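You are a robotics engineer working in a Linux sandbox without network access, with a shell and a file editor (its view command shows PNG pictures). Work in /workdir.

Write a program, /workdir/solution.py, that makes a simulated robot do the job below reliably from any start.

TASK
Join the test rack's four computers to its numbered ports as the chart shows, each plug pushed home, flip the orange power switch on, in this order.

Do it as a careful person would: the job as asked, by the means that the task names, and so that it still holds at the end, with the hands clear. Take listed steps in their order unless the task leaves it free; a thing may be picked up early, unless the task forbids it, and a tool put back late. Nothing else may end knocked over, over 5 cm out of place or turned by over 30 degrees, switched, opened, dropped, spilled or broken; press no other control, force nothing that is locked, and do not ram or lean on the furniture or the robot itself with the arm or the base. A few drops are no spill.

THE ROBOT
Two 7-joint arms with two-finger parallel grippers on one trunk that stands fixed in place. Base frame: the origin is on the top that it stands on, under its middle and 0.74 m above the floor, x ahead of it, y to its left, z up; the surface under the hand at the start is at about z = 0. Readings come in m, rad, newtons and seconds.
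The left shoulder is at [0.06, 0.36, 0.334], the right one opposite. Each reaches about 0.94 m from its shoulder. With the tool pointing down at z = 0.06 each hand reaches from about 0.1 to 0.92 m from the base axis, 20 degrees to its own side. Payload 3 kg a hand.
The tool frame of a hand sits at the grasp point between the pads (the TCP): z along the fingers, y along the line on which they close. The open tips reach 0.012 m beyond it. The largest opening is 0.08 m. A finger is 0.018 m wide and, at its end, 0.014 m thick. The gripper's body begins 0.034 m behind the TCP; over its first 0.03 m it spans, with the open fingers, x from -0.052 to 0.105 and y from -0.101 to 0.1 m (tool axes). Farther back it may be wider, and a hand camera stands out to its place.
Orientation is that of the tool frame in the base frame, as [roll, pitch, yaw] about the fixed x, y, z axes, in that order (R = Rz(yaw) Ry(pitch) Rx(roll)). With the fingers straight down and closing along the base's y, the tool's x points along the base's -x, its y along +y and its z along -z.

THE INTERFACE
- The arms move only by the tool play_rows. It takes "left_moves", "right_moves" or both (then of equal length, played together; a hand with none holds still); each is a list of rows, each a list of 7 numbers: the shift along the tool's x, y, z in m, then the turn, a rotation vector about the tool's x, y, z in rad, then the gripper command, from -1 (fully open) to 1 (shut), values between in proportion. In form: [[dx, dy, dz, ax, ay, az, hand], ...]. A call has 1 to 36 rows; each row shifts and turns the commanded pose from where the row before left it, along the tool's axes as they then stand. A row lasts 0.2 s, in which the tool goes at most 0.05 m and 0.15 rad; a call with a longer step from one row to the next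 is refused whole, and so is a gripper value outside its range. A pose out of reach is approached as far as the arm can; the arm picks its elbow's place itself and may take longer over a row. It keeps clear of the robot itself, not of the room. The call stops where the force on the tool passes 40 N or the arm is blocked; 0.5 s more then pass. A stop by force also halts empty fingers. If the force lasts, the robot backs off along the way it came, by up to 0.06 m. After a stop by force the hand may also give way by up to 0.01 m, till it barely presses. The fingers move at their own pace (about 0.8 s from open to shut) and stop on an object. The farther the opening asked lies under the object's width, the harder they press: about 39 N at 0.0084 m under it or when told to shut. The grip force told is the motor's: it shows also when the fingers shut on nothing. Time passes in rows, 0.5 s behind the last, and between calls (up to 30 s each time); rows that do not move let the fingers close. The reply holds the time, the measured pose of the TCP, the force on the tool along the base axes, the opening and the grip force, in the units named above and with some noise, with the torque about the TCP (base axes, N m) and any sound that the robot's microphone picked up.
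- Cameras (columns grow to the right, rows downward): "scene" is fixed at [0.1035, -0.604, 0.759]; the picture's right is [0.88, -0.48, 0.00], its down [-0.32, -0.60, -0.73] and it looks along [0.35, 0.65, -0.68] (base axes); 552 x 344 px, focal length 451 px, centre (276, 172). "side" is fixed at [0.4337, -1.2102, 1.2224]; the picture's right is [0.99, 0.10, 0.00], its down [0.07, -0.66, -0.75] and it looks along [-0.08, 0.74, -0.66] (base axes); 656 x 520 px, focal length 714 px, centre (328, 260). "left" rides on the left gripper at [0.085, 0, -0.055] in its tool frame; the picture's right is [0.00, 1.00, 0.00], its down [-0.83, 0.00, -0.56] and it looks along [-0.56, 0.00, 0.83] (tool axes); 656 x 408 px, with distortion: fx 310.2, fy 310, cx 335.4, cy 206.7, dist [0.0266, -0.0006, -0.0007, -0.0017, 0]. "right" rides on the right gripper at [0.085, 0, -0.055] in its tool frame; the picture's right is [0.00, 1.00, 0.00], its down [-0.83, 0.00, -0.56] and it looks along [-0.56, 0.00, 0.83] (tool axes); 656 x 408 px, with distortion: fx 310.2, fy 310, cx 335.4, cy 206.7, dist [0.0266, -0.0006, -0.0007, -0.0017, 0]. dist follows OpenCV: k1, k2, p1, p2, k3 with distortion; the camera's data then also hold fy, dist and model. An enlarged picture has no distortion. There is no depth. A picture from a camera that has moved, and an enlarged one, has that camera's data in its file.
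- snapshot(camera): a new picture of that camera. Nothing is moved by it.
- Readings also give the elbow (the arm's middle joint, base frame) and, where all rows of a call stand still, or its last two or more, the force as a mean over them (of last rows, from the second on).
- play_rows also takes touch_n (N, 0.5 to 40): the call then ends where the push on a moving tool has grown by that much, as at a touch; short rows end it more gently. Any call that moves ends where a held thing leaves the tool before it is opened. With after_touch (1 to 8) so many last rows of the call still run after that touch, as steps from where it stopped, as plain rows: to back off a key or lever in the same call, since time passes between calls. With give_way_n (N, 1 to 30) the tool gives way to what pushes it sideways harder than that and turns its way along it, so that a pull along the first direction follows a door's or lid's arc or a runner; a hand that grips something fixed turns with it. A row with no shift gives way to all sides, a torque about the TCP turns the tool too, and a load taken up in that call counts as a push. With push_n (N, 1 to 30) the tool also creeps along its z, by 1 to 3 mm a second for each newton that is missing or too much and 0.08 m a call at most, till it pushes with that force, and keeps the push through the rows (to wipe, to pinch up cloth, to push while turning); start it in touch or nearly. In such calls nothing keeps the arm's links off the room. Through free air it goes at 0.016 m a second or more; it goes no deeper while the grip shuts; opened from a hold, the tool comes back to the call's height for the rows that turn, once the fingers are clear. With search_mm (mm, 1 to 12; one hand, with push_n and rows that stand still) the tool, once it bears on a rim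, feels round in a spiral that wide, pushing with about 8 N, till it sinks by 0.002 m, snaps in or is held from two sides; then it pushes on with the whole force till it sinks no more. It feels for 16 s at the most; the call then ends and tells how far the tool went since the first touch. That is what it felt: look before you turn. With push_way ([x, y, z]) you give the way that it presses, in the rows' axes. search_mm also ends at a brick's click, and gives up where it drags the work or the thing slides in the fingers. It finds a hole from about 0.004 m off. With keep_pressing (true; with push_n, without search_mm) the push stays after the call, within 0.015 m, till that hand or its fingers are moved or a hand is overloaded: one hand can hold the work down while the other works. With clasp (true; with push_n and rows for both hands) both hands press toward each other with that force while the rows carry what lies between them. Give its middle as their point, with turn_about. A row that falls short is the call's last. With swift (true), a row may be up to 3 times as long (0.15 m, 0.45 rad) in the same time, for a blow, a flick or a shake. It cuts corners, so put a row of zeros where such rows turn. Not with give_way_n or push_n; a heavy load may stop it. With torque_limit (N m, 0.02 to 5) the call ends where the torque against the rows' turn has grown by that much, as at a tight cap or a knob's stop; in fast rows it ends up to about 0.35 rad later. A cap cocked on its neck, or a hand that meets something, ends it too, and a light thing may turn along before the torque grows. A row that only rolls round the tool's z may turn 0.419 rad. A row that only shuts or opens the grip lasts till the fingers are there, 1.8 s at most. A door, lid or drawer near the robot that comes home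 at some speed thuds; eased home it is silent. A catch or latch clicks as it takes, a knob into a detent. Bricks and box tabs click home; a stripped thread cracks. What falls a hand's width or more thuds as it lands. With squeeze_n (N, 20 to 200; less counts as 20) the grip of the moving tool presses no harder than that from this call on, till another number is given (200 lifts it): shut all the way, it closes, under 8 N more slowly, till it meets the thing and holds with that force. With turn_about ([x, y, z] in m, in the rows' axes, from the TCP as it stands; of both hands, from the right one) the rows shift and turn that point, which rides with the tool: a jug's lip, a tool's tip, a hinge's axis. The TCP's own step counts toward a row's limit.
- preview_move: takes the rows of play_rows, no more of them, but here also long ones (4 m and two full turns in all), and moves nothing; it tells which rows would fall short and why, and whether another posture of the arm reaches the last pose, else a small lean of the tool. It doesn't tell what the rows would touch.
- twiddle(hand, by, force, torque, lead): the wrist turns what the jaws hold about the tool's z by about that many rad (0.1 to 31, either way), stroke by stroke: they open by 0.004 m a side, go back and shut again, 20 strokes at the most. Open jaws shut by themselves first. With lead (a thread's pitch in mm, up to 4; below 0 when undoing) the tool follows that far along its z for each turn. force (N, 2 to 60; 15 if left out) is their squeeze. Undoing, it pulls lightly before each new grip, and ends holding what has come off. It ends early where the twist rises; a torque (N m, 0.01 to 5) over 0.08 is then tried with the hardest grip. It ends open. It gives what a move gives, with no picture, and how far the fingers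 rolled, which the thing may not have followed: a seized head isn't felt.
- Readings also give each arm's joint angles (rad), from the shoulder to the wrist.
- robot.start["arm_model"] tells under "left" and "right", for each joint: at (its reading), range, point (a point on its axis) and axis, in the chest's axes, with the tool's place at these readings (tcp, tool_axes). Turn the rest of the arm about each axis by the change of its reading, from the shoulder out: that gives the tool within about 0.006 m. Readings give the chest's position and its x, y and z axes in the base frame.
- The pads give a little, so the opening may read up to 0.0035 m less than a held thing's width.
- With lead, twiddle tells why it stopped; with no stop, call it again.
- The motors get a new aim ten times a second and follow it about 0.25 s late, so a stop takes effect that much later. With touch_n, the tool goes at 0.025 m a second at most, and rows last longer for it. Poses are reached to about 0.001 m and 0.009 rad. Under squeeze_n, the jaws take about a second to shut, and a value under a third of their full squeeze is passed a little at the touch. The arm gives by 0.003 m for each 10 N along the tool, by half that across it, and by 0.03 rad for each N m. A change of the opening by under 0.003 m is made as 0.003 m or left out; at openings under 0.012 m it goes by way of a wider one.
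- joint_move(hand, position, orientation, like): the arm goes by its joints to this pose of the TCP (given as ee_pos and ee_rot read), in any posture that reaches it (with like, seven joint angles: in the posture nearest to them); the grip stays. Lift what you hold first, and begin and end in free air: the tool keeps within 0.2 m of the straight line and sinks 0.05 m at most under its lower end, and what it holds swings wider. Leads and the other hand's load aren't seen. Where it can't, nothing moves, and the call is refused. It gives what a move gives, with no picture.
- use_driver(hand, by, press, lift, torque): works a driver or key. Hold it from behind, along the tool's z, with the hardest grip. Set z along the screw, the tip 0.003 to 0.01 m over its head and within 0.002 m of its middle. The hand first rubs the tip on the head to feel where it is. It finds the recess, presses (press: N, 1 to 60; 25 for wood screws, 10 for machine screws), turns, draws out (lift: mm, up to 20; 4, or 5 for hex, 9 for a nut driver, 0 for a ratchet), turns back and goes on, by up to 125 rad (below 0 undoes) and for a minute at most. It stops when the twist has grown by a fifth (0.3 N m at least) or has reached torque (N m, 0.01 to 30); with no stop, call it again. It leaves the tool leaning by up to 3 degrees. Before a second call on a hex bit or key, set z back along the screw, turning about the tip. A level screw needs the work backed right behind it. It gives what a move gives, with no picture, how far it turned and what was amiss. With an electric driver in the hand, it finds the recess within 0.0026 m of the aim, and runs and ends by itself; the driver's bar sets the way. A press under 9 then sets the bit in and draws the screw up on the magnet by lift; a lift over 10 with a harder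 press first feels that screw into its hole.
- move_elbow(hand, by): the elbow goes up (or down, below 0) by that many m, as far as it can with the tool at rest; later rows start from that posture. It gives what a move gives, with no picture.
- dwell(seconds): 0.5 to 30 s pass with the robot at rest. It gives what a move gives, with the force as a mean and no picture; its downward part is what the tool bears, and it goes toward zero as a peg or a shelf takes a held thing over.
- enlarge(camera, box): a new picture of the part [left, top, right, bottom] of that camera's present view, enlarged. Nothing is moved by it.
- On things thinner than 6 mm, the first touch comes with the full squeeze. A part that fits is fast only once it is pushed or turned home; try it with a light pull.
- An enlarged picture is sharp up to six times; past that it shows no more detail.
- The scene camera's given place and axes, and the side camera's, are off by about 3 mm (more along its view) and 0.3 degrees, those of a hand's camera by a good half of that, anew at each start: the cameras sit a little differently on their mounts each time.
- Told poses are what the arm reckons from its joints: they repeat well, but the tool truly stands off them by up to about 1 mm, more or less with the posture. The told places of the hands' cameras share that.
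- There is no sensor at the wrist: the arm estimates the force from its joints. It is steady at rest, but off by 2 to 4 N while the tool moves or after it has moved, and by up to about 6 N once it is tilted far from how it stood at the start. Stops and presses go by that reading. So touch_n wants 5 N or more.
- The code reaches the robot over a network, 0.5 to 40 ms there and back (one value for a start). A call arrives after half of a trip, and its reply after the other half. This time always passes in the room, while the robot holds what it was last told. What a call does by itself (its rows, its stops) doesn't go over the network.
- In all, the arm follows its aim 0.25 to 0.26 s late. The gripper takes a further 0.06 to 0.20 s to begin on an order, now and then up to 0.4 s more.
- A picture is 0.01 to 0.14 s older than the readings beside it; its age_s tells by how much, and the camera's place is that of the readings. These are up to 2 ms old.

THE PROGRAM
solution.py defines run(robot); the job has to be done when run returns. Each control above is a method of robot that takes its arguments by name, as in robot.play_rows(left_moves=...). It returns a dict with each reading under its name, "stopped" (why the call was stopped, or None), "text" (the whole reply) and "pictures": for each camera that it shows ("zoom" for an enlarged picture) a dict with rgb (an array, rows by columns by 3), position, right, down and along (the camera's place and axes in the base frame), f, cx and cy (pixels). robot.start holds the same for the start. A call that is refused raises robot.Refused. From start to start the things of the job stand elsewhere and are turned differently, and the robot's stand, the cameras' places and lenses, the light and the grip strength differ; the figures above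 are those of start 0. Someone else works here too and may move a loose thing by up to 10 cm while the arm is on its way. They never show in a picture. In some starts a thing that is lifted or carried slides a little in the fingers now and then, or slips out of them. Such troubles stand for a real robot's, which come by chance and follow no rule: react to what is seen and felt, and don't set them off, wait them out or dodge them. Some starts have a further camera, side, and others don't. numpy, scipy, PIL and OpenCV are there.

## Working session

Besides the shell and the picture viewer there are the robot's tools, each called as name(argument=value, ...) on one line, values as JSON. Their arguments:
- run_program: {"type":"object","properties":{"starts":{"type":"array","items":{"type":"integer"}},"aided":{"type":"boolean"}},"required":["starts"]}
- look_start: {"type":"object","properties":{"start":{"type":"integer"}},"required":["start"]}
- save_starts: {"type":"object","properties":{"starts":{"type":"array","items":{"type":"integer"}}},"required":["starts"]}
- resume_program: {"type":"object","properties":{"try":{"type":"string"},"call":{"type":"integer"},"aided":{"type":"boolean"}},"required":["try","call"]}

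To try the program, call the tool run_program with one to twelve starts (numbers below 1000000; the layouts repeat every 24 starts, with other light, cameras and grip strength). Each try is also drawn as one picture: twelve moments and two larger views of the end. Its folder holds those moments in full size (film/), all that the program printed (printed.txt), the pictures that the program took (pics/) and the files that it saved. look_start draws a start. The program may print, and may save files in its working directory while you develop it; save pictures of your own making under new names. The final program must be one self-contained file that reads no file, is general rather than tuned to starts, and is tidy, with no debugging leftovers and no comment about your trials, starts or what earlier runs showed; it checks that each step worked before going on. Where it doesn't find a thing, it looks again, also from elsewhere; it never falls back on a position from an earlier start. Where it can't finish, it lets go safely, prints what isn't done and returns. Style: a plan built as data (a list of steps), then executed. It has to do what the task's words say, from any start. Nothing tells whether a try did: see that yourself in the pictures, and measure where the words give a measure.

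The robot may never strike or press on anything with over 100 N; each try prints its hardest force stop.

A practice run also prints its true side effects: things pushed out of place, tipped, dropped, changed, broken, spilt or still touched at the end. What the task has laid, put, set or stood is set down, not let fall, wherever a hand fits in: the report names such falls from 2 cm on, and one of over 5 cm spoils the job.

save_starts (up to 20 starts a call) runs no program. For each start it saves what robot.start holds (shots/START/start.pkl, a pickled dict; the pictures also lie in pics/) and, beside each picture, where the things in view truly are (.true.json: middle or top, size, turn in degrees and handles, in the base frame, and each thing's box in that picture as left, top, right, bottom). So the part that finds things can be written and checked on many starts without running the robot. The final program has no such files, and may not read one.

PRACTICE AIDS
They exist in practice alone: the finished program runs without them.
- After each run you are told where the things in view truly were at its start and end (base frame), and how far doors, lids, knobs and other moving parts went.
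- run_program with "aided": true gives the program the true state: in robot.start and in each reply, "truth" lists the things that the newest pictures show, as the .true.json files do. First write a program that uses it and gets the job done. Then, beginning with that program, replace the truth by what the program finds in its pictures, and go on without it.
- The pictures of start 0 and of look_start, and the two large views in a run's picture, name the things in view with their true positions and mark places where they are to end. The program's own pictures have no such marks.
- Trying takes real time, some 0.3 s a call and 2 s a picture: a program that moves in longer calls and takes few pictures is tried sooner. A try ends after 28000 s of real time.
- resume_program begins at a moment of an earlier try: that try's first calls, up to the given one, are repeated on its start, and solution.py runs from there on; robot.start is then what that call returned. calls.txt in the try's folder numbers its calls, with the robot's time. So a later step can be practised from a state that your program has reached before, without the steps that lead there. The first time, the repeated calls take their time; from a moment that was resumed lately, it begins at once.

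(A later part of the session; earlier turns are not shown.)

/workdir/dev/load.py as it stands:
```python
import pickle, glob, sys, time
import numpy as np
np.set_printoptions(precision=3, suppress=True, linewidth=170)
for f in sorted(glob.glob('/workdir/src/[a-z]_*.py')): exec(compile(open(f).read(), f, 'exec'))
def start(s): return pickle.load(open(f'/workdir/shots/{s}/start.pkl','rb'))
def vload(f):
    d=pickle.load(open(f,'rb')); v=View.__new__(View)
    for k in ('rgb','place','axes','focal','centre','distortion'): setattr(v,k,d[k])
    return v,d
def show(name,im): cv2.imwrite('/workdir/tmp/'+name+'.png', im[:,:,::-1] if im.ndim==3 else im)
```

```bash
cd /workdir && cat src/g_job*
```

```text
class Job:
    """What is known of the bench, and the steps that work on it."""

    def __init__(self, robot):
        readings = dict(robot.start)
        self.arms = [Arm(robot, readings, side) for side in ("right", "left")]
        self.arm, self.rack, self.sight = self.arms[0], None, None
        self.wiring, self.seated, self.pushed_again = {}, {}, set()
        self.set_down_at, self.roll_sense = None, {}
        self.failures = 0

    @property
    def room(self):
        if self.rack is None:
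            return Room(Rack(np.array([0.38, 0.0, 0.0]), 0.0), known=False)
        return Room(self.rack, self.seated)

    def use(self, arm):
        if arm is not self.arm:
            self.park()
            self.arm = arm

    def park(self, arm=None):
        arm = arm or self.arm
        arm.travel(np.array([0.45, 0.36 * arm.linkage.sign, 0.5]), tool_axes(0), self.room)

    def get_ready(self):
        """Lift both hands over the chart, behind which the fingers may hang, and only then draw them back."""
        for arm in self.arms:
            arm.line(np.r_[arm.place[:2], max(arm.place[2], 0.44)])
            arm.line(np.r_[0.44, arm.place[1:]], step=0.04)
            arm.calibrate()
        self.park(self.arms[1])

    # Looking

    def locate_rack(self):
        """Search for the rack, then measure it from both sides and from the middle."""
        arm, self.rack = self.arm, None
        for sideways in (0.05, 0.15, -0.05, 0.25):
            arm.travel(np.array([0.29, sideways, 0.17]), tool_axes(0, 0.25), self.room)
            view = arm.look()
            self.rack = find_rack(view)
            if self.rack:
                break
        else:
            raise Trouble("the rack's jacks are not to be seen")
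        shots = [((arm.place, arm.axes), self.rack.spot_jacks(view))]
        for depth, sideways, height in ((-0.1, 0.14, 0.125), (-0.1, -0.14, 0.125), (-0.14, 0, 0.2)):
            self.face_rack(depth, sideways, height)
            shots.append(((arm.place, arm.axes), self.rack.spot_jacks(arm.look())))
        self.rack = fit_rack(self.rack, arm.camera, shots)

    def face_rack(self, depth, sideways, height):
        self.arm.travel(self.rack.point(depth, sideways, height), tool_axes(self.rack.heading, 0.25), self.room)
        self.arm.set_opening(0.08)

    def read_wiring(self):
        """Read the rack's labels and find them at the ends of the chart's lines; list short links first."""
        arm, rack, labels = self.arm, self.rack, []
        self.face_rack(-0.125, 0, 0.17 + 0.01 * self.failures)
        for jacks in (COMPUTER_JACKS[:2], PORT_JACKS, COMPUTER_JACKS[2:]):
            view = arm.look_closer(rack.point(0, JACK_SIDEWAYS[list(jacks)].mean(), 0.058), 240)
            labels += [rack_label(view, rack, jack) for jack in jacks]
        sideways, height = ((-0.04, 0.45), (-0.12, 0.47), (0.04, 0.47), (-0.04, 0.5))[self.failures % 4]
        arm.travel(rack.point(-0.055, sideways, height), tool_axes(rack.heading, 0.35), self.room)
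        wiring = read_chart(arm.look(), rack, labels)
        self.wiring = dict(sorted(wiring.items(), key=lambda lead: np.ptp(JACK_SIDEWAYS[list(lead[1])])))

    def loose_plugs(self, colours):
        """Look down on the table, from several places if need be, till the loose plugs of those colours show."""
        wanted = sum(2 - list(self.seated.values()).count(colour) for colour in colours)
        best = (-1, None, [])
        self.let_go()
        for depth, sideways in np.roll(LOOKOUTS, -self.failures, 0):
            self.arm.travel(self.rack.point(depth, sideways, 0.27), tool_axes(self.rack.heading, -0.42), self.room)
            self.arm.set_opening(0.08)
            sight = Sight(self.arm.look())
            plugs = sight.plugs(self.rack, self.seated)
            best = max(best, (sum(plug.colour in colours for plug in plugs), sight, plugs), key=lambda item: item[0])
            if best[0] >= wanted:
                break
        _, self.sight, plugs = best
        return sorted(plugs, key=lambda plug: -self.rack.local(plug.place)[0])

    # Moving loose plugs

    def make_room(self):
        """Draw away the plugs that lie so near the rack that the hand cannot take them."""
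        for _ in range(20):
            plugs = self.loose_plugs(self.wiring)
            near = [plug for plug in plugs if near_rack(plug, self.room)]
            if not near:
                return
            if not self.tidy(plugs, dict.fromkeys(near, 1.0)):
                raise Trouble(f"the fingers cannot get at a {near[0].colour} plug")

    def tidy(self, plugs, burdens, needed=None, keep_clear=NOWHERE):
        """Make one move toward a better order; burdens tell what it costs to leave a plug. Tells whether it did."""
        options = [[Move(burdens.get(plug, 0), plug, plug), *self.moves(plug, plugs, keep_clear)] for plug in plugs]
        for _ in range(12):
            move = next_move(options, needed)
            if move is None:
                break
            if self.push(move.stroke) if move.stroke else self.carry(move.plug, move.result, plugs):
                return True
            for other in options[plugs.index(move.plug)][1:]:
                other.cost += (np.linalg.norm(other.result.place - move.result.place) < 0.025
                               and bool(other.stroke) == bool(move.stroke))
        return False

    def moves(self, plug, plugs, keep_clear):
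        """The ways to move a plug; barred places, those points, loops to come, the arms and cables cost more."""
        room, leads, plain = self.room, list(self.wiring.values()), GRASPS[0]
        penalty, shoulders = least_penalty(plug, plugs, room), [arm.linkage.shoulder for arm in self.arms]
        moves = [*(carries(plug, self.rack, penalty) if penalty < np.inf else ()),
                 *(pushes(plug, plugs, room) if penalty > 0.45 or np.hypot(*plug.place[:2]) < 0.15 else ())]
        loops = np.vstack([NOWHERE, *map(self.rack.loop_area, leads[:leads.index(self.wiring[plug.colour])])])
        cables = plug.cables[np.min([other.distance(plug.cables, 0.12) for other in plugs], 0) > 0.006]
        for move in moves:
            move.cost += (0.4 * (room.clearance(*plain.pose(move.result), plain.opening) < 0.008)
                          + 0.45 * move.result.touches(keep_clear) + 0.02 * move.result.touches(loops)
                          + 5 * max(0, 0.245 - level_gap(shoulders, move.result.place))
                          + min(0.08, 0.005 * np.sum(move.result.distance(cables) < 0.014)))
        return [move for move in moves if all(np.linalg.norm(move.result.place - self.rack.jack(jack)) < LEAD_SPAN
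                                              for jack in self.wiring[plug.colour] if jack in self.seated)]

    def easiest(self, first, last, penalty, arms=None, limit=np.inf):
        """(cost, arm, postures) of the easiest way from one pose to another; none over the limit is sought."""
        ways = []
        for arm in arms or self.arms:
            extra = penalty + 2 * (arm.side == "left") + 0.5 * (arm is not self.arm)
            cost, postures = arm.linkage.chain(first, last, limit - extra)
            ways.append((cost + extra, arm, postures))
        return min(ways, key=lambda way: way[0])

    def push(self, stroke):
        """Make a stroke with the hand either way round; tells whether an arm can."""
        ways = []
        for spin in (0, np.pi):
            first, last = [(place, axes @ turn(spin * UP)) for place, axes in (stroke.first, stroke.last)]
            if min(self.room.clearance(*pose, 0) for pose in (first, last)) > 0.001:
                ways.append((*self.easiest(first, last, spin / 4), replace(stroke, first=first, last=last)))
        cost, arm, postures, stroke = min(ways, key=lambda way: way[0], default=[np.inf] * 4)
        if cost < HARDEST_WAY:
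            self.use(arm)
            self.draw_back(stroke, postures[0])
        return cost < HARDEST_WAY

    def draw_back(self, stroke, posture):
        arm, (first, axes), (last, last_axes) = self.arm, stroke.first, stroke.last
        back = (last - first) * [1, 1, 0] / np.linalg.norm((last - first)[:2])
        arm.set_opening(0)
        arm.travel(raised(first + 0.02 * back), axes, self.room, like=posture)
        if not (arm.lower(first + 0.014 * UP) and arm.lower(first)):
            if not stroke.on_top or arm.place[2] > first[2] + 0.012:
                raise Trouble("something is in the fingers' way")
            arm.line(arm.aim - 0.002 * UP)
            last, last_axes = arm.aim + 0.024 * back, axes
        arm.line(last, last_axes, step=0.005, touch_n=15)
        arm.line(arm.aim - 0.004 * back + 0.004 * UP)
        arm.line(raised(arm.aim))

    def carry(self, plug, goal, plugs):
        """Carry a plug low over the table; tells whether an arm can."""
        way = self.best_way(plug, plugs, lambda grasp: grasp.pose(goal), limit=HARDEST_WAY)
        if way:
            self.take(plug, *way, lift=0.02)
            place, axes = self.set_down_at = way[2].pose(goal)
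            self.arm.line(place + 0.02 * UP, axes, step=0.005, touch_n=8)
            self.set_down(np.r_[self.arm.aim[:2], place[2]])
        return bool(way)

    def best_way(self, plug, plugs, goal, arms=None, limit=np.inf):
        """The easiest way to take a plug to the pose that goal gives for a grasp: (arm, postures, grasp) or None."""
        def search(grasps, limit):
            best, tried = None, set()
            for penalty, grasp in grasps:
                kind, last = (grasp.skew, grasp.tilt, grasp.roll, grasp.camera_ahead), goal(grasp)
                if penalty + 0.8 < limit and kind not in tried and last is not None:
                    tried.add(kind)
                    cost, arm, postures = self.easiest(grasp.pose(plug), last, penalty, arms, limit - 0.3)
                    if cost < limit:
                        best, limit = (arm, postures, grasp), cost
            return best

        possible = possible_grasps(plug, plugs, self.room)
        other_view = [item for item in possible if item[1].camera_ahead and self.failures % 2]
        return search(other_view, min(limit, HARDEST_WAY)) or search(possible, limit)

    def take(self, plug, arm, postures, grasp, lift=0.058):
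        """Look at a plug from close above, grip it by its sides, slip it from under any lead, and lift it."""
        self.use(arm)
        place, axes = grasp.pose(plug)
        arm.set_opening(grasp.opening)
        arm.travel(raised(place), axes, self.room, like=postures[0])
        plugs = Sight(arm.look()).plugs(self.rack, self.seated, [plug])
        seen = next((other for other in plugs if other.colour == plug.colour
                     and np.linalg.norm(other.place - plug.place) < 0.008
                     and abs(wrapped(other.heading - plug.heading)) < 0.3), None)
        if seen is None or min(grasp.margins(seen, [other for other in plugs if other.score > 0.85], self.room)) < 0:
            raise Trouble(f"the {plug.colour} plug does not lie as it was seen")
        place, axes = grasp.pose(seen)
        if not (arm.lower(place + 0.03 * UP, axes) and arm.lower(place)):
            raise Trouble(f"something is in the fingers' way at the {plug.colour} plug")
        self.set_down_at = arm.place, axes
        arm.set_opening(0)
        if seen.covered and lift > 0.03:
            arm.line(place + 0.004 * UP)
            ways_back = [arm.aim - length * level(seen.heading) for length in (0.04, 0.03, 0.02)]
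            back = next((end for end in ways_back if self.room.clearance(end, axes, PLUG_WIDTH) > 0.002), arm.aim)
            arm.line(back, step=0.005, touch_n=8)
        arm.line(np.r_[arm.aim[:2], place[2] + lift], step=0.012)
        if not 0.006 < arm.opening < 0.019:
            raise Trouble(f"the {plug.colour} plug is not held well")

    def set_down(self, place):
        arm = self.arm
        arm.lower(place)
        self.set_down_at = None
        arm.set_opening(arm.opening + 0.008)
        arm.line(arm.aim + 0.014 * UP)
        arm.set_opening(0.036)

    def let_go(self):
        """Set a held plug down on its place, and lift the hand."""
        arm = self.arm
        if self.set_down_at is not None and arm.opening > 0.002:
            place, axes = self.set_down_at
            arm.line(raised(arm.aim), step=0.01)
            try:
                arm.travel(raised(place), axes, self.room, slack=0.015)
            except Trouble:
                depth, sideways, _ = self.rack.local(arm.aim)
                place = self.rack.point(min(depth, WORK_DEPTHS[1]), sideways, place[2])
                arm.line(raised(place))
            self.set_down(place)
        self.set_down_at = None
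        if arm.place[2] < CARRY_HEIGHT - 0.003:
            arm.line(raised(arm.aim), step=0.01)

    # Plugging in

    def hand_at(self, jack, grasp, depth, height):
        return self.rack.point(depth, JACK_SIDEWAYS[jack], height), grasp.axes(self.rack.heading)

    def end_for(self, colour, jack, plugs):
        """The loose plug that can go to a jack without crossing its lead's other end."""
        own = [plug for plug in plugs if plug.colour == colour]
        if not own:
            raise Trouble(f"no loose {colour} plug is to be seen")
        return own[-1] if (own[0].beside(own[-1]) > 0) == (jack == min(self.wiring[colour])) else own[0]

    def way_to(self, jack, plug, plugs, limit):
        return self.best_way(plug, plugs, limit=limit, goal=lambda grasp: (
            (*self.hand_at(jack, grasp, -0.015, 0.058), (STAND_OFF - 0.015) * self.rack.inward)
            if grasp.serves_to_plug_in else None))

    def choose_plug(self, colour, jack):
        """The plug for a jack, all loose plugs and the way to bring it there; moves what hinders that."""
        closes = colour in self.seated.values() and not self.failures
        loop = self.rack.loop_area(self.wiring[colour]) if closes else NOWHERE
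        for count in range(8):
            plugs = self.loose_plugs([colour])
            plug = self.end_for(colour, jack, plugs)
            way = self.way_to(jack, plug, plugs, HARDEST_WAY + 2 * count)
            burdens = {other: near_rack(other, self.room) or 0.4 * (other is not plug and other.touches(loop))
                       for other in plugs if count + self.failures < 3}
            cramped = not way or least_penalty(plug, plugs, self.room, True) > 2 + count
            if self.failures > 1 and count == 0 or not way:
                burdens[plug] = 0.5 + near_rack(plug, self.room)
            elif cramped:
                burdens[plug] = 0.04 * min(10, least_penalty(plug, [], self.room, True))
            if (cramped or any(burdens.values())) and self.tidy(plugs, burdens, plug if cramped else None, loop):
                continue
            way = way or self.way_to(jack, plug, plugs, np.inf)
            if not way:
                break
            return plug, plugs, way
        raise Trouble(f"the hand cannot take a {colour} plug")

    def plug_in_early(self, colour, jack):
        """Plug in an end that lies ready, unless that disturbs other leads or bars the way to a plug."""
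        plugs = self.loose_plugs(self.wiring)
        own, plug = [plug for plug in plugs if plug.colour == colour], self.end_for(colour, jack, plugs)
        room, lane = Room(self.rack, [*self.seated, jack]), self.rack.jack(jack) - 0.05 * self.rack.inward
        barred = any(other.distance(lane) < 0.03 or not any(move.cost < 0.25 for move in pushes(other, [], room))
                     for other in plugs if other is not plug and near_rack(other, room))
        if len(own) == 2 and self.sight.lies_on_top(*own) and not barred and not self.failures:
            way = self.way_to(jack, plug, plugs, limit=4.5)
            if way:
                self.bring(jack, plug, plugs, way)

    def plug_in(self, colour, jack):
        for _ in range(7):
            if jack not in self.seated:
                self.bring(jack, *self.choose_plug(colour, jack))
        if jack not in self.seated:
            raise Trouble(f"the {colour} plug does not come to lie with its contacts up")

    def bring(self, jack, plug, plugs, way):
        """Take a plug to its jack and insert it; one whose contacts are not on top is turned over instead."""
        arm, postures, grasp = way
        self.take(plug, *way)
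        on_edge = arm.opening < FLAT_WIDTHS[0]
        held = None if on_edge else self.present(plug.colour, jack, grasp, postures[1])
        if held:
            self.insert(plug.colour, jack, *held)
            return
        spot = open_spot(plug, plugs, self.rack)
        self.set_down_at = self.set_down_at[0] + (spot - plug.place) * [1, 1, 0], self.set_down_at[1]
        plugs = self.loose_plugs([plug.colour])
        plug = min(plugs, key=lambda other: (other.colour != plug.colour, np.linalg.norm(other.place - spot)))
        if on_edge or plug.colour not in self.roll_sense:
            self.roll_sense[plug.colour] = self.contacts_side(plug)
        self.turn_over(plug, plugs, spot, self.roll_sense[plug.colour])

    def present(self, colour, jack, grasp, posture):
        """Hold the plug before its jack and see how it sits: its middle and axes, or None if it is rolled."""
        arm, axes, above_plug = self.arm, self.rack.axes, self.set_down_at[0][2] - PLUG_HEIGHT / 2
        arm.travel(*self.hand_at(jack, grasp, -STAND_OFF, CARRY_HEIGHT), self.room, slack=0.015, like=posture)
        arm.line(*self.hand_at(jack, grasp, -STAND_OFF, JACK_HEIGHT + above_plug))
        arm.rest()
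        middle = arm.place + (0.008 * np.sin(grasp.tilt) - grasp.ahead) * self.rack.inward - above_plug * UP
        view = arm.look_closer(middle, 300)
        held = held_plug(view, colour, middle, axes)
        if held is None and arm.opening > FLAT_WIDTHS[1]:
            return None
        if held is None and Sight(view).likeness(colour, middle[None], axes[None])[0] > 0.85:
            return (middle, axes) if shows_gold(view, middle, axes) else None
        pitch = np.inf if held is None else abs(held[1][2, 0])
        if pitch > 0.2 + 0.05 * self.failures or abs(held[0][2] - middle[2]) > 0.008 + 0.02 * pitch:
            raise Trouble(f"the {colour} plug does not sit in the fingers as it should")
        return held

    def turn_over(self, plug, plugs, spot, sense):
        """Roll a plug a quarter turn, which twists its cable, and let it down as far rolled as the hand can."""
        heading = self.rack.heading
        way = self.best_way(plug, plugs, lambda grasp: (
            (raised(spot), grasp.axes(heading)) if grasp.ahead < 0.005 else None), [self.arms[sense > 0]])
        if not way:
            raise Trouble(f"the {plug.colour} plug cannot be turned over")
        arm, postures, grasp = way
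        self.take(plug, *way)
        arm.travel(raised(spot), grasp.axes(heading), self.room, slack=0.015, like=postures[1])
        for roll, gap in ((0.5, 0.05), (1.0, 0.035), (1.55, 0.03), (1.0, 0.03), (0.62, 0.025)):
            arm.line(*rolled_pose(spot, heading, grasp, sense * roll, gap))
        arm.line(arm.aim - 0.015 * UP, step=0.005, touch_n=8)
        self.set_down_at = None
        arm.set_opening(0.04)
        arm.line(arm.aim - 0.02 * arm.aim_axes[:, 2] + 0.03 * UP)
        arm.line(arm.aim + 0.02 * UP, grasp.axes(heading))

    def contacts_side(self, plug):
        """Look at one flank of a plug's nose: 1 if its contacts face left, else -1."""
        arm, poses = self.arm, []
        for side, heading in product((1, -1), (plug.heading, plug.heading + np.pi)):
            pose = plug.points(CONTACTS[0], 0.13 * side) + 0.055 * level(heading) + 0.12 * UP, tool_axes(heading, -0.42)
            poses.append((min((cost for cost, _ in arm.linkage.postures(*pose)), default=np.inf), side, pose))
        _, side, pose = min(poses, key=lambda item: item[0])
        arm.travel(*pose, self.room)
        view = arm.look_closer(plug.place, 180)
        return side if shows_gold(view, Sight(view).fit(plug).place - 0.003 * UP, turn(plug.heading * UP)) else -side

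    def insert(self, colour, jack, middle, plug_axes):
        """Line the held plug up with the jack and push it home; one that does not latch is drawn out again."""
        arm, rack = self.arm, self.rack
        nose = arm.axes.T @ (middle + NOSE_TIP * plug_axes[:, 0] - arm.place)
        error = turn_between(plug_axes, rack.axes)
        for share in np.linspace(1, 0, 11):
            axes = turn(share * error) @ arm.axes
            place = rack.jack(jack) - axes @ nose
            if ((1 - share) * np.linalg.norm(error) < 0.06
                    and Room(rack).clearance(place + SEATED_DEPTH * rack.inward, axes, PLUG_WIDTH) > 0):
                break
        else:
            raise Trouble(f"the {colour} plug sits badly in the fingers")
        arm.line(place - 0.02 * rack.inward, axes, step=0.01)
        arm.line(place - 0.005 * rack.inward, step=0.008)
        arm.latched = False
        try:
            arm.line(place + 0.004 * rack.inward, step=0.002, touch_n=7)
            home = self.push_home(nose)
        except Trouble:
            home = arm.latched
        for _ in range(3):
            if not home and self.depth_of(nose) > -0.01:
                arm.line(arm.aim - (self.depth_of(nose) + 0.02) * rack.inward, step=0.002)
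        if self.depth_of(nose) <= -0.01:
            raise Trouble(f"the {colour} plug did not go home")
        self.seated[jack] = colour
        self.release()

    def depth_of(self, nose):
        """How far a point that rides with the tool is behind the rack's face."""
        return self.rack.local(self.arm.place + self.arm.axes @ nose)[0]

    def push_home(self, nose):
        """Push the held plug, harder and rocking if need be; tells whether its latch has snapped in."""
        arm, rack = self.arm, self.rack
        inward = (arm.axes.T @ rack.inward).tolist()
        arm.rest(3, push_n=22, search_mm=4, push_way=inward)
        if not arm.latched:
            arm.rest(3, push_n=30, search_mm=5, push_way=inward)
        for axis, step in ((rack.left, 0.02), (UP, 0.01)):
            if not arm.latched and self.depth_of(nose) > 0.003:
                spin = step * arm.axes.T @ axis
                arm.play([[0, 0, 0, *(sign * spin).tolist(), arm.grip] for sign in [-1] * 4 + [1] * 8 + [-1] * 4],
                         push_n=24, push_way=inward, turn_about=nose.tolist())
                arm.rest(3, push_n=24, search_mm=1, push_way=inward)
        return arm.latched and self.depth_of(nose) > SEATED_DEPTH / 2

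    def release(self):
        """Open round a plug that sits in its jack, and leave it upward."""
        arm, self.set_down_at = self.arm, None
        arm.set_opening(0.018)
        arm.line(arm.aim + 0.022 * UP, step=0.008)
        arm.line(arm.aim - 0.025 * self.rack.inward + 0.005 * UP)

    def gaps(self):
        """For each filled jack, how far its plug is from being home; None where it does not show."""
        arm, rack, gaps = self.arm, self.rack, dict.fromkeys(self.seated)
        for depth, sideways, height in ((-0.11, 0, 0.19), (-0.06, 0.08, 0.2), (-0.06, -0.08, 0.2)):
            self.face_rack(depth, sideways, height)
            for jacks in (COMPUTER_JACKS[:2], PORT_JACKS, COMPUTER_JACKS[2:]):
                doubtful = [jack for jack in jacks if jack in gaps and (gaps[jack] is None or gaps[jack] > HOME_GAP)]
                if doubtful:
                    middle = rack.point(-0.015, JACK_SIDEWAYS[list(jacks)].mean(), JACK_HEIGHT)
                    sight = Sight(arm.look_closer(middle, 240))
                    seen = {jack: sight.standing_out(self.seated[jack], rack, jack) for jack in doubtful}
                    gaps.update({jack: gap for jack, gap in seen.items() if gap is not None})
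            if all(gap is not None and gap <= HOME_GAP for gap in gaps.values()):
                break
        return gaps

    def check_plugs(self):
        """See that every plug is home; push in again or plug in anew those that are not."""
        for colour, jacks in self.wiring.items():
            for jack in jacks:
                self.plug_in(colour, jack)
        for jack, gap in self.gaps().items():
            colour = self.seated[jack]
            if gap is None:
                del self.seated[jack]
                if any(plug.colour == colour and self.rack.local(plug.place)[0] < -0.03
                       for plug in self.loose_plugs([colour])):
                    raise Trouble(f"a {colour} plug has come out")
                self.seated[jack] = colour
            elif gap > (HOME_GAP if jack in self.pushed_again else SURE_GAP):
                self.pushed_again.add(jack)
                self.push_again(jack, gap)
                raise Trouble(f"a {colour} plug was not home")

    def push_again(self, jack, gap):
        """Grip a plug that stands out of its jack, and push it home."""
        nose = self.rack.point(SEATED_DEPTH - gap, JACK_SIDEWAYS[jack], JACK_HEIGHT)
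        place = nose - 0.026 * self.rack.inward + 0.0105 * UP
        poses = [(place, tool_axes(self.rack.heading, 0.05) @ turn(spin * UP)) for spin in (0, np.pi)]
        _, arm, _, axes = min(((*self.easiest(pose, pose, 0), pose[1]) for pose in poses), key=lambda way: way[0])
        self.use(arm)
        arm.set_opening(0.019)
        arm.travel(place + 0.03 * UP, axes, self.room)
        arm.line(place, step=0.003, touch_n=7)
        arm.set_opening(0)
        arm.latched = gap <= HOME_GAP
        try:
            self.push_home(arm.axes.T @ (nose - arm.place))
        finally:
            self.release()

    # The switch

    def spot_switch(self):
        """Depth and sideways place of the orange knob on the rack's top."""
        rack, size, scale = self.rack, (500, 160), 5e-4
        self.arm.travel(rack.point(-0.04, 0, 0.24), tool_axes(rack.heading, -0.1), self.room)
        self.arm.set_opening(0.08)
        view, middle = self.arm.look(), rack.point(0.04, 0, SWITCH_TOP - 0.005)
        top = view.flatten(view.rgb.astype(np.float32), middle, -rack.left, -rack.inward, size, scale)
        hue, saturation, _ = cv2.split(cv2.cvtColor(cv2.GaussianBlur(top, (0, 0), 2), cv2.COLOR_RGB2HSV))
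        knob = np.argwhere((abs(hue - 26) < 14) & (saturation > 0.5))
        if len(knob) < 200:
            raise Trouble("the orange switch is not to be seen")
        row, column = (np.median(knob, 0) - np.array(size[::-1]) / 2) * scale
        return rack.local(middle - column * rack.left - row * rack.inward)[:2]

    def switch_on(self):
        """Slide the orange switch over with the shut fingers, and see that it has gone over."""
        arm, rack = self.arm, self.rack
        depth, sideways = self.spot_switch()
        if depth < SWITCH_MIDWAY:
            arm.set_opening(0)
            arm.travel(rack.point(depth - 0.026, sideways, 0.135), tool_axes(rack.heading), self.room)
            arm.line(rack.point(depth - 0.024, sideways, RACK_TOP + 0.0155), step=0.008, touch_n=8)
            arm.line(arm.aim + 0.029 * rack.inward, step=0.003, touch_n=12)
            arm.line(arm.aim - 0.006 * rack.inward + 0.04 * UP)
            if self.spot_switch()[0] < SWITCH_MIDWAY:
                raise Trouble("the switch has not gone over")


@dataclass
class Step:
    name: str
    action: callable
    arguments: tuple = ()
    can_wait: bool = False


def preparation(job):
    return [Step("get ready", job.get_ready), Step("locate the rack", job.locate_rack),
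            Step("read the chart", job.read_wiring)]


def patching(job):
    """All computers' ends first: a lead with a loose end stays out to the side, off the other plugs."""
    ends = [Step(f"plug the {colour} lead into its {end}", job.plug_in, (colour, jacks[number]))
            for number, end in enumerate(("computer", "port")) for colour, jacks in job.wiring.items()]
    early = [replace(step, action=job.plug_in_early) for step in reversed(ends[2:4])]
    first_round = [replace(step, can_wait=True) for step in (*early, Step("make room", job.make_room), *ends)]
    return [*first_round, *ends, Step("check the plugs", job.check_plugs), Step("switch on", job.switch_on)]


def attempt(job, step):
    """Do one step, trying again after trouble; tells whether it was done."""
    for job.failures in range(ATTEMPTS):
        try:
            step.action(*step.arguments)
            return True
        except SETBACKS as trouble:
            print(f"{step.name}: {trouble}")
        try:
            job.let_go()
        except Trouble as trouble:
            print(f"letting go: {trouble}")
    return False


def execute(job, steps):
    """Do the steps in turn; returns those that are left undone."""
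    for number, step in enumerate(steps):
        if not attempt(job, step) and not step.can_wait:
            return steps[number:]
    return []


def run(robot):
    job = Job(robot)
    undone = execute(job, preparation(job)) or execute(job, patching(job))
    undone += execute(job, [Step("move the hand clear", job.park)])
    if undone:
        print("Not done:", "; ".join(step.name for step in undone))
```

```bash
cd /workdir && cat src/f_room* src/f_tidy* && cat dev/fault.py dev/log.py dev/mkexp.py dev/vm.py dev/build.sh
```

```text
class Room:
    """Boxes that the hand has to keep off, as (low corner, high corner) in the rack's axes."""

    def __init__(self, rack, seated=(), known=True):
        self.rack = rack
        boxes = [([-0.003, -0.26, -1], [0.2, 0.26, 0.025]), ([0, -0.25, -1], [0.2, 0.25, RACK_TOP]),
                 ([0.012, -0.11, -1], [0.2, 0.11, SWITCH_TOP]), ([0.14, -1, -1], [1, 1, 0.38]),
                 ([-1, -1, -1], [1, -0.33, 0.055]), ([-1, 0.33, -1], [1, 1, 0.055])]
        for jack in seated:
            sideways = JACK_SIDEWAYS[jack]
            boxes += [([-0.036, sideways - 0.007, -1], [0, sideways + 0.007, JACK_HEIGHT + 0.006]),
                      ([-0.06, sideways - 0.007, -1], [0, sideways + 0.007, JACK_HEIGHT - 0.01])]
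        if not known:
            boxes.append(([-1, -1, -1], [1, 1, 0.12]))
        self.low, self.high = np.swapaxes(boxes, 0, 1)

    def clearance(self, place, axes, opening):
        """Least distance from the hand to the boxes, and from its body to what lies on the table."""
        points = self.rack.local(place + np.vstack([HAND_BODY, finger_points(opening)]) @ axes.T)
        boxes = np.maximum(self.low - points[:, None], points[:, None] - self.high).max(2).min()
        return min(boxes, points[:len(HAND_BODY), 2].min() - PLUG_HEIGHT)


@dataclass
class Grasp:
    """How the hand takes a plug: its turn against the plug's heading, its lean, and the fingers' place."""
    skew: float
    tilt: float
    roll: float
    ahead: float
    opening: float
    camera_ahead: bool

    @property
    def serves_to_plug_in(self):
        """The nose stands free of the fingers, and the camera sees its contacts."""
        return self.ahead < 0.005 and (self.camera_ahead or self.tilt - 30 * self.ahead < 0.36)

    def axes(self, heading, roll=0.0):
        return tool_axes(heading, self.tilt, roll) @ turn(np.pi * self.camera_ahead * UP)

    def pose(self, plug):
        axes = self.axes(plug.heading + self.skew, self.roll)
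        tips = (finger_points(self.opening) @ axes.T)[:, 2].min()
        height = max(0.0165, 0.002 - tips)
        return plug.points(self.ahead) * [1, 1, 0] + height * UP - 0.008 * axes[:, 2] * [1, 1, 0], axes

    def margins(self, plug, others, room):
        """How far the fingers stay from other plugs, and the hand from the room."""
        fingers = plug.finger_room(self.ahead, self.opening, self.skew)
        return (min((other.distance(fingers).min() for other in others if other is not plug), default=1.0),
                room.clearance(*self.pose(plug), self.opening))

    def snags(self, plug):
        """How many points of other leads lie where the fingers come down and close."""
        ahead, left, _ = abs((plug.cables - plug.points(self.ahead)) @ turn([0, 0, plug.heading + self.skew])).T
        return np.sum((ahead < FINGER_HALF_WIDTH + 0.001) & (left < self.opening / 2 + 0.008))

    def penalty(self, plug, others, room):
        """Grows for a leaning or turned hand and for fingers near other leads; infinite if it cannot be."""
        gap, clear = self.margins(plug, others, room)
        if gap < 0.002 or clear < 0.003:
            return np.inf
        return (16 * self.skew ** 2 + 4 * (self.tilt - 0.1) ** 2 + 4 * abs(self.roll) + 0.7 * self.camera_ahead
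                + 100 * abs(self.ahead + 0.003) + 100 * max(0, 0.025 - self.opening)
                + 300 * max(0, PLUG_GAP - gap) + 200 * max(0, 0.006 - clear) + min(4, 0.3 * self.snags(plug)))


GRASPS = [Grasp(skew, tilt, roll, ahead, opening + 0.02 * abs(skew), camera_ahead)
          for skew in (0, 0.2, -0.2, 0.4, -0.4) for tilt in (0.05, 0.25, 0.45) for roll in (0, 0.12, -0.12)
          for ahead in (-0.003, -0.007, 0.0, 0.009, 0.02) for opening in (0.025, 0.021)
          for camera_ahead in (False, True) if ahead < 0.005 or (abs(skew) < 0.3 and tilt < 0.3)]


def possible_grasps(plug, plugs, room):
    """(penalty, grasp) of all grasps for which there is room, the best first."""
    near = [other for other in plugs if other is not plug and np.linalg.norm(other.place - plug.place) < 0.07]
    plug = replace(plug, cables=plug.cables[plug.distance(plug.cables) < 0.04])
    rated = [(grasp.penalty(plug, near, room), grasp) for grasp in GRASPS]
    return sorted((item for item in rated if item[0] < np.inf), key=lambda item: item[0])


def least_penalty(plug, plugs, room, to_plug_in=False):
    return min((penalty for penalty, grasp in possible_grasps(plug, plugs, room)
                if grasp.serves_to_plug_in or not to_plug_in), default=np.inf)


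def near_rack(plug, room):
    """Whether the hand is too wide to take the plug where it lies, even with nothing else about."""
    return least_penalty(replace(plug, cables=NOWHERE), [], room) > 0.45


def open_spot(plug, plugs, rack):
    """A place before the middle of the rack, far from other plugs, at which to turn a plug over."""
    def merit(spot):
        gaps = [other.distance(spot, 0.05) for other in plugs if other is not plug]
        return min([0.05, *gaps]) - 0.1 * np.linalg.norm(spot - plug.place)

    spots = [rack.point(depth, sideways, 0) for depth in (-0.125, -0.15) for sideways in np.linspace(-0.1, 0.06, 9)]
    return max((spot for spot in spots if -0.03 < spot[1] < 0.11), key=merit)


def rolled_pose(spot, heading, grasp, roll, gap):
    """Pose of a hand over a spot, rolled so, with its body that far from the table."""
    axes = grasp.axes(heading, roll)
    return np.r_[spot[:2], gap - (HAND_BODY @ axes.T)[:, 2].min()], axes


@dataclass
class Stroke:
    """The shut fingers are set down behind a plug, or on it where they do not fit, and drawn back."""
    first: tuple
    last: tuple
    on_top: bool
    swept: np.ndarray


@dataclass
class Move:
    """What may be done with a loose plug, at a cost: it stays, is carried, or is pushed by a stroke."""
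    cost: float
    plug: Plug
    result: Plug
    stroke: Stroke = None

    @property
    def stays(self):
        return self.result is self.plug


def within_reach(plug, rack):
    depth, sideways, _ = rack.local(plug.place)
    return WORK_DEPTHS[0] < depth < WORK_DEPTHS[1] and abs(sideways) < 0.22 and np.hypot(*plug.place[:2]) > 0.16


def carries(plug, rack, penalty):
    """Short carries. Swings leave the rest of a lead where it is; a pull along the cable drags it."""
    for sideways, ahead in product(0.008 * np.arange(-15, 16), 0.012 * np.arange(-3, 8)):
        swung = plug.swung(sideways)
        result = swung.shifted(ahead * level(swung.heading))
        if within_reach(result, rack) and np.hypot(sideways, ahead) > 0.01:
            yield Move(0.04 + 0.02 * penalty + abs(sideways) + 2.5 * abs(ahead), plug, result)


def edge_pose(point, height, heading, tilt):
    """Pose of the shut hand whose fingers' lowest edge lies over that point."""
    axes = tool_axes(heading, tilt)
    return np.r_[point[:2], height] - axes @ [FINGER_HALF_WIDTH, 0, FINGER_TIP], axes


def under_tips(edge, heading, plugs, travel=0.0):
    """The plugs that the shut fingers meet, as they stand with their edge there and are drawn back."""
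    ahead, left = np.meshgrid(np.arange(2 * FINGER_HALF_WIDTH, -travel - 0.001, -0.003),
                              np.linspace(-1, 1, 7) * FINGER_THICKNESS)
    tips = edge + ahead[..., None] * level(heading) + left[..., None] * level(heading + np.pi / 2)
    return [plug for plug in plugs if plug.distance(tips).min() < 0.002]


def footholds(plug, heading, others, room):
    """(cost, edge, gap, height, tilt) of places for the shut fingers behind a plug, or else behind its cable."""
    frame = turn([0, 0, heading])
    for back, lane in ((0.002, 0), *product([0.002], (0.009, -0.009, 0.016, -0.016)), (0.04, 0), (0.06, 0)):
        middle, height = plug.points(-back) + lane * frame[:, 1], 0.007 if back < 0.03 else 0.001
        outline = (plug.outline(back + 0.01) - middle) @ frame
        behind = outline[abs(outline[:, 1]) < FINGER_THICKNESS + 0.002, 0].max()
        for lack, tilt in product((0, 0.0015, 0.003, 0.005, 0.008, 0.011, 0.014), (0.1, 0.3, 0.5)):
            gap = 0.004 + 0.005 * tilt - lack
            edge = middle + (behind + gap) * frame[:, 0]
            if ((lack < 0.004 or tilt > 0.2) and room.clearance(*edge_pose(edge, height, heading, tilt), 0) > 0.002
                    and not under_tips(edge, heading, others)):
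                cost = abs(lane) + 3 * back + 15 * lack + 0.05 * len(under_tips(edge, heading, others, 0.04))
                yield cost, edge, gap, height, tilt
                break


def pushes(plug, plugs, room):
    """The strokes that bring a plug to a place within the hand's reach."""
    others = [other for other in plugs if other is not plug and np.linalg.norm(other.place - plug.place) < 0.15]
    for heading in (plug.heading, *(room.rack.heading + 0.2 * np.arange(-15, 16))):
        back, across = -level(heading), np.outer([-0.01, 0, 0.01], level(heading + np.pi / 2))
        lengths = [length for length in np.arange(0.018, 0.15, 0.007)
                   if within_reach(plug.pushed(length * back), room.rack)][:9]
        holds = list(footholds(plug, heading, others, room)) if lengths else []
        if not holds:
            continue
        cost, edge, gap, height, tilt = min(holds, key=lambda hold: hold[0])
        cost += 0.04 + 0.2 * np.cos(heading - plug.heading) ** 2 + 0.02 * wrapped(heading - room.rack.heading) ** 2
        for length in lengths:
            swept = np.vstack([np.vstack([plug.pushed(part * back).points(np.linspace(0.02, -0.06, 5)),
                                          edge + part * back + across]) for part in np.linspace(0.01, length, 7)])
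            last = edge_pose(edge + (length + gap) * back, min(height, 0.005), heading, max(0.1, tilt - 7 * length))
            yield Move(cost + length, plug, plug.pushed(length * back),
                       Stroke(edge_pose(edge, height, heading, tilt), last, gap < 0.004, swept))


def seen_from(plugs, groups):
    """How far each point of each group lies ahead of each plug, and how far to its left."""
    places, aheads = np.transpose([(complex(*plug.place[:2]), np.exp(1j * plug.heading)) for plug in plugs])
    local = (np.asarray(groups) @ [1, 1j, 0] - places[:, None, None]) / aheads[:, None, None]
    return local.real, local.imag


def relations(firsts, seconds):
    """For each pair of plugs: how much the second crowds the first, how near to the first the cables cross,
    and how far the second lies to the first one's left."""
    ahead, left = seen_from(firsts, [plug.points(np.arange(0.0165, -0.14, -0.01)) for plug in seconds])
    crowding = np.maximum(np.minimum(0.022 - abs(ahead + 0.003), 0.042 - abs(left)),
                          np.minimum(0.04 - abs(ahead), 0.024 - abs(left)))
    crossing = ((abs(left) < np.where(abs(ahead) < 0.015, 0.022, 0.008))
                * np.interp(ahead, [-0.14, -0.03, 0.024, 0.03], [0, 0.15, 0.15, 0]))
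    return np.array([1250 * np.clip(crowding[..., :4].max(2), 0, 0.015) ** 2, crossing.max(2), left[..., 2]])


def in_the_way(firsts, seconds):
    """For each pair of moves, whether the first one's plug lies and remains on the way of the second one's stroke."""
    pushing = [n for n, move in enumerate(seconds) if move.stroke]
    met = np.zeros((len(firsts) + 1, len(seconds)), bool)
    if pushing:
        ahead, left = seen_from([firsts[0].plug, *(move.result for move in firsts)],
                                [seconds[n].stroke.swept for n in pushing])
        half = np.interp(ahead, [-0.09, -0.02, 0.024, 0.032], [0.004, 0.013, 0.013, 0], left=0)
        met[:, pushing] = np.any(abs(left) < half, axis=2)
    return met[0] & met[1:]


def clashes(firsts, seconds, needed=None):
    """For each pair of moves of two plugs, what it costs that they hinder each other or change places."""
    first, second = firsts[0].plug, seconds[0].plug
    results = [move.result for move in firsts], [move.result for move in seconds]
    (_, crossed, order), (crowding, crossing, new_order) = [
        relations(*pair) + (relations(*pair[::-1]).T * [1, 1, -1]).transpose(2, 0, 1)
        for pair in (([first], [second]), results)]
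    untouched = np.outer([move.stays for move in firsts], [move.stays for move in seconds])
    alongside = np.cos(first.heading - second.heading) > 0 and np.linalg.norm(first.place - second.place) < 0.1
    return (crowding * (~untouched | (needed in (first, second))) + np.maximum(0, crossing - crossed)
            + (0.6 if first.colour == second.colour else 0.2) * alongside * (order * new_order < 0)
            + 0.3 * (in_the_way(firsts, seconds) | in_the_way(seconds, firsts).T))


def next_move(options, needed):
    """Choose for each plug the move that fits best with the others; returns the one to make first, or None."""
    chosen, totals = np.zeros((1, 0), int), np.zeros(1)
    for own in options:
        costs = totals[:, None] + [move.cost for move in own]
        for other, column in zip(options, chosen.T):
            used, where = np.unique(column, return_inverse=True)
            costs += clashes([other[n] for n in used], own, needed)[where]
        rows, columns = np.unravel_index(np.argsort(costs, axis=None)[:1500], costs.shape)
        chosen, totals = np.c_[chosen[rows], columns], costs[rows, columns]

    def turn_of(move):
        hindered = sum(clashes([move], own[:1]).item() for own in options if own[0].plug is not move.plug)
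        return 3 * hindered + move.plug.place[0]

    return min((own[n] for own, n in zip(options, chosen[0]) if n), key=turn_of, default=None)



# ---- fault injection: let a carried plug fall ----
import sys as _sys
_present=Job.present; _F={'n':0}
def present(self,colour,jack,grasp,posture):
    arm=self.arm
    if 'rng' not in _F:
        _F['rng']=np.random.default_rng(int(abs(arm.robot.start['right_ee_pos'][0]*1e4+arm.robot.start['left_ee_pos'][1]*1e7)))
        _F['when']=set(_F['rng'].choice(9,2,replace=False).tolist())
    _F['n']+=1
    if _F['n']-1 in _F['when']:
        share=_F['rng'].choice([0.0,0.5,1.0])
        place,axes=self.hand_at(jack,grasp,-STAND_OFF,CARRY_HEIGHT)
        if share==1: arm.travel(place,axes,self.room,slack=0.015,like=posture)
        elif share: arm.travel(arm.aim+share*(place-arm.aim),turn(share*turn_between(arm.aim_axes,axes))@arm.aim_axes,self.room,slack=0.015)
        log('!! INJECT drop',colour,share)
        arm.set_opening(0.03); arm.set_opening(0)
    return _present(self,colour,jack,grasp,posture)
Job.present=present


# ---- development wrapper ----
import pickle, builtins, traceback
_LOG=open('log.txt','w'); _N=[0]; _print=builtins.print
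def log(*a): _print(*a,file=_LOG,flush=True)
def print(*a): log('!!',*a); _print(*a)
def _truth(arm):
    T=arm.readings.get('truth') or []
    return ' '.join('%s(%.0f,%.0f,%.0f|%s,%s)'%(t['name'][0],*np.array(t['centre'])*1e3,'%.0f'%np.degrees(wrapped(np.radians((t['yaw'] or 0)+90))),t['tilt']) for t in sorted(T,key=lambda t:(t['name'],-t['centre'][0])) if 'plug' in t['name'])
_call=Arm.call
def call(self,control,**kw):
    try: r=_call(self,control,**kw)
    except Trouble as e: log('  REFUSED',self.side[0],e,np.round(kw.get('position',0),3),np.round(kw.get('like',0),2)); raise
    if control not in('snapshot','enlarge','preview_move'):
        ex=[l for l in r['text'].split('\n') if not l.startswith(('left_','right_','time','chest','left joints','right joints','stops so far','stopped'))]
        st=r['stopped'] or ''
        st='TOUCH' if 'as much as was asked' in st else st[:110] and 'STOP '+st[:110]
        log(f"  {r['time']:.0f} {self.side[0]} {control[:5]}",' '.join('%.1f'%v for v in self.place*1e3),'F',' '.join('%.0f'%v for v in self.force),'w%.1f'%(self.opening*1e3),
              np.round(self.joints,1).tolist() if control=='joint_move' else '',st,*[e[:200] for e in ex])
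    return r
Arm.call=call
def _keep(fn,tag):
    def f(self,*a,**k):
        view=fn(self,*a,**k); import sys; name=f'v{_N[0]:03d}_{sys._getframe(1).f_code.co_name}'; _N[0]+=1
        pickle.dump({'rgb':view.rgb,'place':view.place,'axes':view.axes,'focal':view.focal,'centre':view.centre,'distortion':view.distortion,
                 'side':self.side,'tcp':self.place,'tool':self.axes,'opening':self.opening,'truth':self.readings.get('truth'),'args':a,
                 'rack':_JOB and _JOB[0].rack and (_JOB[0].rack.origin,_JOB[0].rack.heading),'seated':_JOB and dict(_JOB[0].seated),'change':self.camera.change},open(name+'.pkl','wb'))
        log('  PIC',name,_truth(self)); return view
    return f
Arm.look=_keep(Arm.look,''); Arm.look_closer=_keep(Arm.look_closer,'')
_JOB=[]
def _fmt(x):
    if isinstance(x,Plug): return '%s(%.0f,%.0f|%.0f|%.2f)'%(x.colour[0],*x.place[:2]*1e3,np.degrees(x.heading),x.score)
    if isinstance(x,Grasp): return 'G(sk%.1f t%.2f r%.2f a%.0f o%.0f%s)'%(x.skew,x.tilt,x.roll,x.ahead*1e3,x.opening*1e3,' REV'*x.camera_ahead)
    if isinstance(x,Arm): return x.side
    if isinstance(x,Stroke): return 'S(%s->%s top%d)'%((x.first[0]*1e3).round(),(x.last[0]*1e3).round(),x.on_top)
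    if isinstance(x,Move): return 'M(%.2f %s -> %s %s)'%(x.cost,_fmt(x.plug),_fmt(x.result),'stroke' if x.stroke else 'carry')
    if isinstance(x,Rack): return 'Rack(%.1f,%.1f,%.4f)'%(*x.origin[:2]*1e3,x.heading)
    if isinstance(x,(list,tuple)): return '['+' '.join(map(_fmt,x))+']'
    if isinstance(x,np.ndarray): return ('rot'+str(Rotation.from_matrix(x).as_rotvec().round(3)) if x.shape==(3,3) else str(x.round(4)) if x.size<=3 else '.')
    if isinstance(x,float): return '%.4f'%x
    if isinstance(x,np.bool_): return str(x)
    return str(x)[:60] if isinstance(x,(str,int,dict,type(None))) else '.'
def _trace(owner,name,args=True,result=True):
    fn=getattr(owner,name) if owner else globals()[name]
    def f(*a,**k):
        if owner is Job and not _JOB: _JOB.append(a[0])
        if args: log('>',name,*[_fmt(x)[:90] for x in a[1:] if not (isinstance(x,list) and x and isinstance(x[0],Plug))])
        r=fn(*a,**k)
        if result: log('<',name,_fmt(r))
        return r
    f.__name__=name
    setattr(owner,name,f) if owner else globals().__setitem__(name,f)
for _n in 'get_ready locate_rack read_wiring make_room draw_back plug_in take insert switch_on check_plugs push_again plug_in_early turn_over'.split():
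    if hasattr(Job,_n): _trace(Job,_n,True,False)
for _n in 'loose_plugs spot_switch carry contacts_side'.split():
    if hasattr(Job,_n): _trace(Job,_n,False,True)
for _n in 'held_plug find_rack fit_rack read_chart shows_gold next_move'.split(): _trace(None,_n,False,True)
_trace(Sight,'standing_out',False,True); _trace(Sight,'lies_on_top',False,True)
_run=run
def run(robot):
    try: _run(robot)
    except Exception: print(traceback.format_exc())
    if _JOB: log('END',_JOB[0].seated); _print('END',len(_JOB[0].seated),'seated, t=%.0f'%_JOB[0].arm.readings['time'])
"""mkexp.py exp.py start : solution.py = src + log + embedded start + experiment (for resume_program)"""
import sys,pickle,base64,glob,zlib,numpy as np
st=pickle.load(open(f'/workdir/shots/{sys.argv[2]}/start.pkl','rb'))
st={k:v for k,v in st.items() if k!='truth'}
st['pictures']={k:{kk:(vv.tolist() if isinstance(vv,np.ndarray) and kk!='rgb' else vv) for kk,vv in v.items()} for k,v in st['pictures'].items() if k in('left','right')}
for v in st['pictures'].values(): v['rgb']=(v['rgb'].shape,v['rgb'].tobytes())
blob=base64.b64encode(zlib.compress(pickle.dumps(st))).decode()
s=''.join(open(f).read() for f in sorted(glob.glob('/workdir/src/[a-z]_*.py')))+open('/workdir/dev/log.py').read()
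s+=f'''
import base64,zlib
def resumed(robot):
    st=pickle.loads(zlib.decompress(base64.b64decode("{blob}")))
    for v in st['pictures'].values():
        v['rgb']=np.frombuffer(v['rgb'][1],np.uint8).reshape(v['rgb'][0])
        for k in ('position','right','down','along'): v[k]=np.array(v[k])
    class R:
        start=st; Refused=robot.Refused
        def __getattr__(self,n): return getattr(robot,n)
    job=Job(R()); _JOB.append(job)
    job.arm.readings.update(robot.start)
    job.arm.call('dwell',seconds=0.5)
    for arm in job.arms: arm.aim_at_present_pose(); arm.grip=1.0 if arm.opening<0.016 else float(1-arm.opening/0.04)
    return job
def true_plugs(arm,colour=''):
    return [t for t in arm.readings['truth'] if 'plug' in t['name'] and colour in t['name']]
'''+open(sys.argv[1]).read()
open('/workdir/solution.py','w').write(s)
import sys
exec(open('/workdir/dev/load.py').read())
import os
if os.path.exists("/workdir/tmp/"+sys.argv[1]+".png"): os.remove("/workdir/tmp/"+sys.argv[1]+".png")
out=sys.argv[1]; cols=int(sys.argv[2]); ims=[]
for f in sys.argv[3:]:
    v,d=vload(f); im=cv2.resize(v.rgb,(656,408)).copy(); cv2.putText(im,f.split('/')[-2][3:]+' '+f.split('/')[-1][:-4],(5,18),0,0.55,(255,255,255),1); ims.append(im)
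while len(ims)%cols: ims.append(ims[0]*0)
show(out,np.vstack([np.hstack(ims[i:i+cols]) for i in range(0,len(ims),cols)]))
#!/bin/bash
cd /workdir; cat src/[a-z]_*.py "$@" > solution.py; python -c "import ast;ast.parse(open('/workdir/solution.py').read())"; wc -l solution.py
```

```bash
cd /workdir && ls runs/042_start100 | head -150; cat runs/042_start100/printed.txt | head -80
```

```text
calls.txt
film
film.png
log.txt
pics
printed.txt
solution.py
v000_locate_rack.pkl
v001_locate_rack.pkl
v002_locate_rack.pkl
v003_locate_rack.pkl
v004_read_wiring.pkl
v005_read_wiring.pkl
v006_read_wiring.pkl
v007_read_wiring.pkl
v008_loose_plugs.pkl
v009_take.pkl
v010_present.pkl
v011_loose_plugs.pkl
v012_loose_plugs.pkl
v013_take.pkl
v014_loose_plugs.pkl
v015_take.pkl
v016_loose_plugs.pkl
v017_loose_plugs.pkl
v018_take.pkl
v019_loose_plugs.pkl
v020_loose_plugs.pkl
v021_take.pkl
v022_loose_plugs.pkl
v023_loose_plugs.pkl
v024_loose_plugs.pkl
v025_loose_plugs.pkl
v026_loose_plugs.pkl
v027_take.pkl
v028_present.pkl
v029_loose_plugs.pkl
v030_loose_plugs.pkl
v031_loose_plugs.pkl
v032_take.pkl
v033_present.pkl
v034_loose_plugs.pkl
v035_take.pkl
v036_loose_plugs.pkl
v037_take.pkl
v038_present.pkl
v039_loose_plugs.pkl
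v040_take.pkl
v041_present.pkl
v042_loose_plugs.pkl
v043_take.pkl
v044_loose_plugs.pkl
v045_take.pkl
v046_present.pkl
v047_loose_plugs.pkl
v048_take.pkl
v049_loose_plugs.pkl
v050_take.pkl
v051_present.pkl
v052_loose_plugs.pkl
v053_take.pkl
v054_present.pkl
v055_loose_plugs.pkl
v056_take.pkl
v057_loose_plugs.pkl
v058_take.pkl
v059_loose_plugs.pkl
v060_take.pkl
v061_loose_plugs.pkl
v062_take.pkl
v063_loose_plugs.pkl
v064_take.pkl
v065_loose_plugs.pkl
v066_take.pkl
v067_loose_plugs.pkl
v068_take.pkl
v069_loose_plugs.pkl
v070_take.pkl
v071_loose_plugs.pkl
v072_take.pkl
v073_present.pkl
v074_loose_plugs.pkl
v075_take.pkl
v076_loose_plugs.pkl
v077_take.pkl
v078_loose_plugs.pkl
v079_take.pkl
v080_loose_plugs.pkl
v081_take.pkl
v082_loose_plugs.pkl
v083_take.pkl
v084_loose_plugs.pkl
v085_take.pkl
plug the green lead into its computer: the green plug does not sit in the fingers as it should
plug the green lead into its port: the green plug does not sit in the fingers as it should
plug the green lead into its port: the green plug does not lie as it was seen
plug the green lead into its port: the green plug does not lie as it was seen
plug the green lead into its port: the green plug does not lie as it was seen
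plug the green lead into its port: the green plug does not lie as it was seen
plug the green lead into its port: the green plug does not lie as it was seen
plug the red lead into its port: the green plug does not lie as it was seen
plug the red lead into its port: the green plug does not lie as it was seen
plug the green lead into its port: the green plug does not lie as it was seen
plug the green lead into its port: the green plug does not lie as it was seen
plug the green lead into its port: the green plug does not lie as it was seen
plug the green lead into its port: the green plug does not lie as it was seen
plug the green lead into its port: the green plug does not lie as it was seen
plug the green lead into its port: the green plug does not lie as it was seen
Not done: plug the green lead into its port; plug the red lead into its port; check the plugs; switch on
END 7 seated, t=864
```

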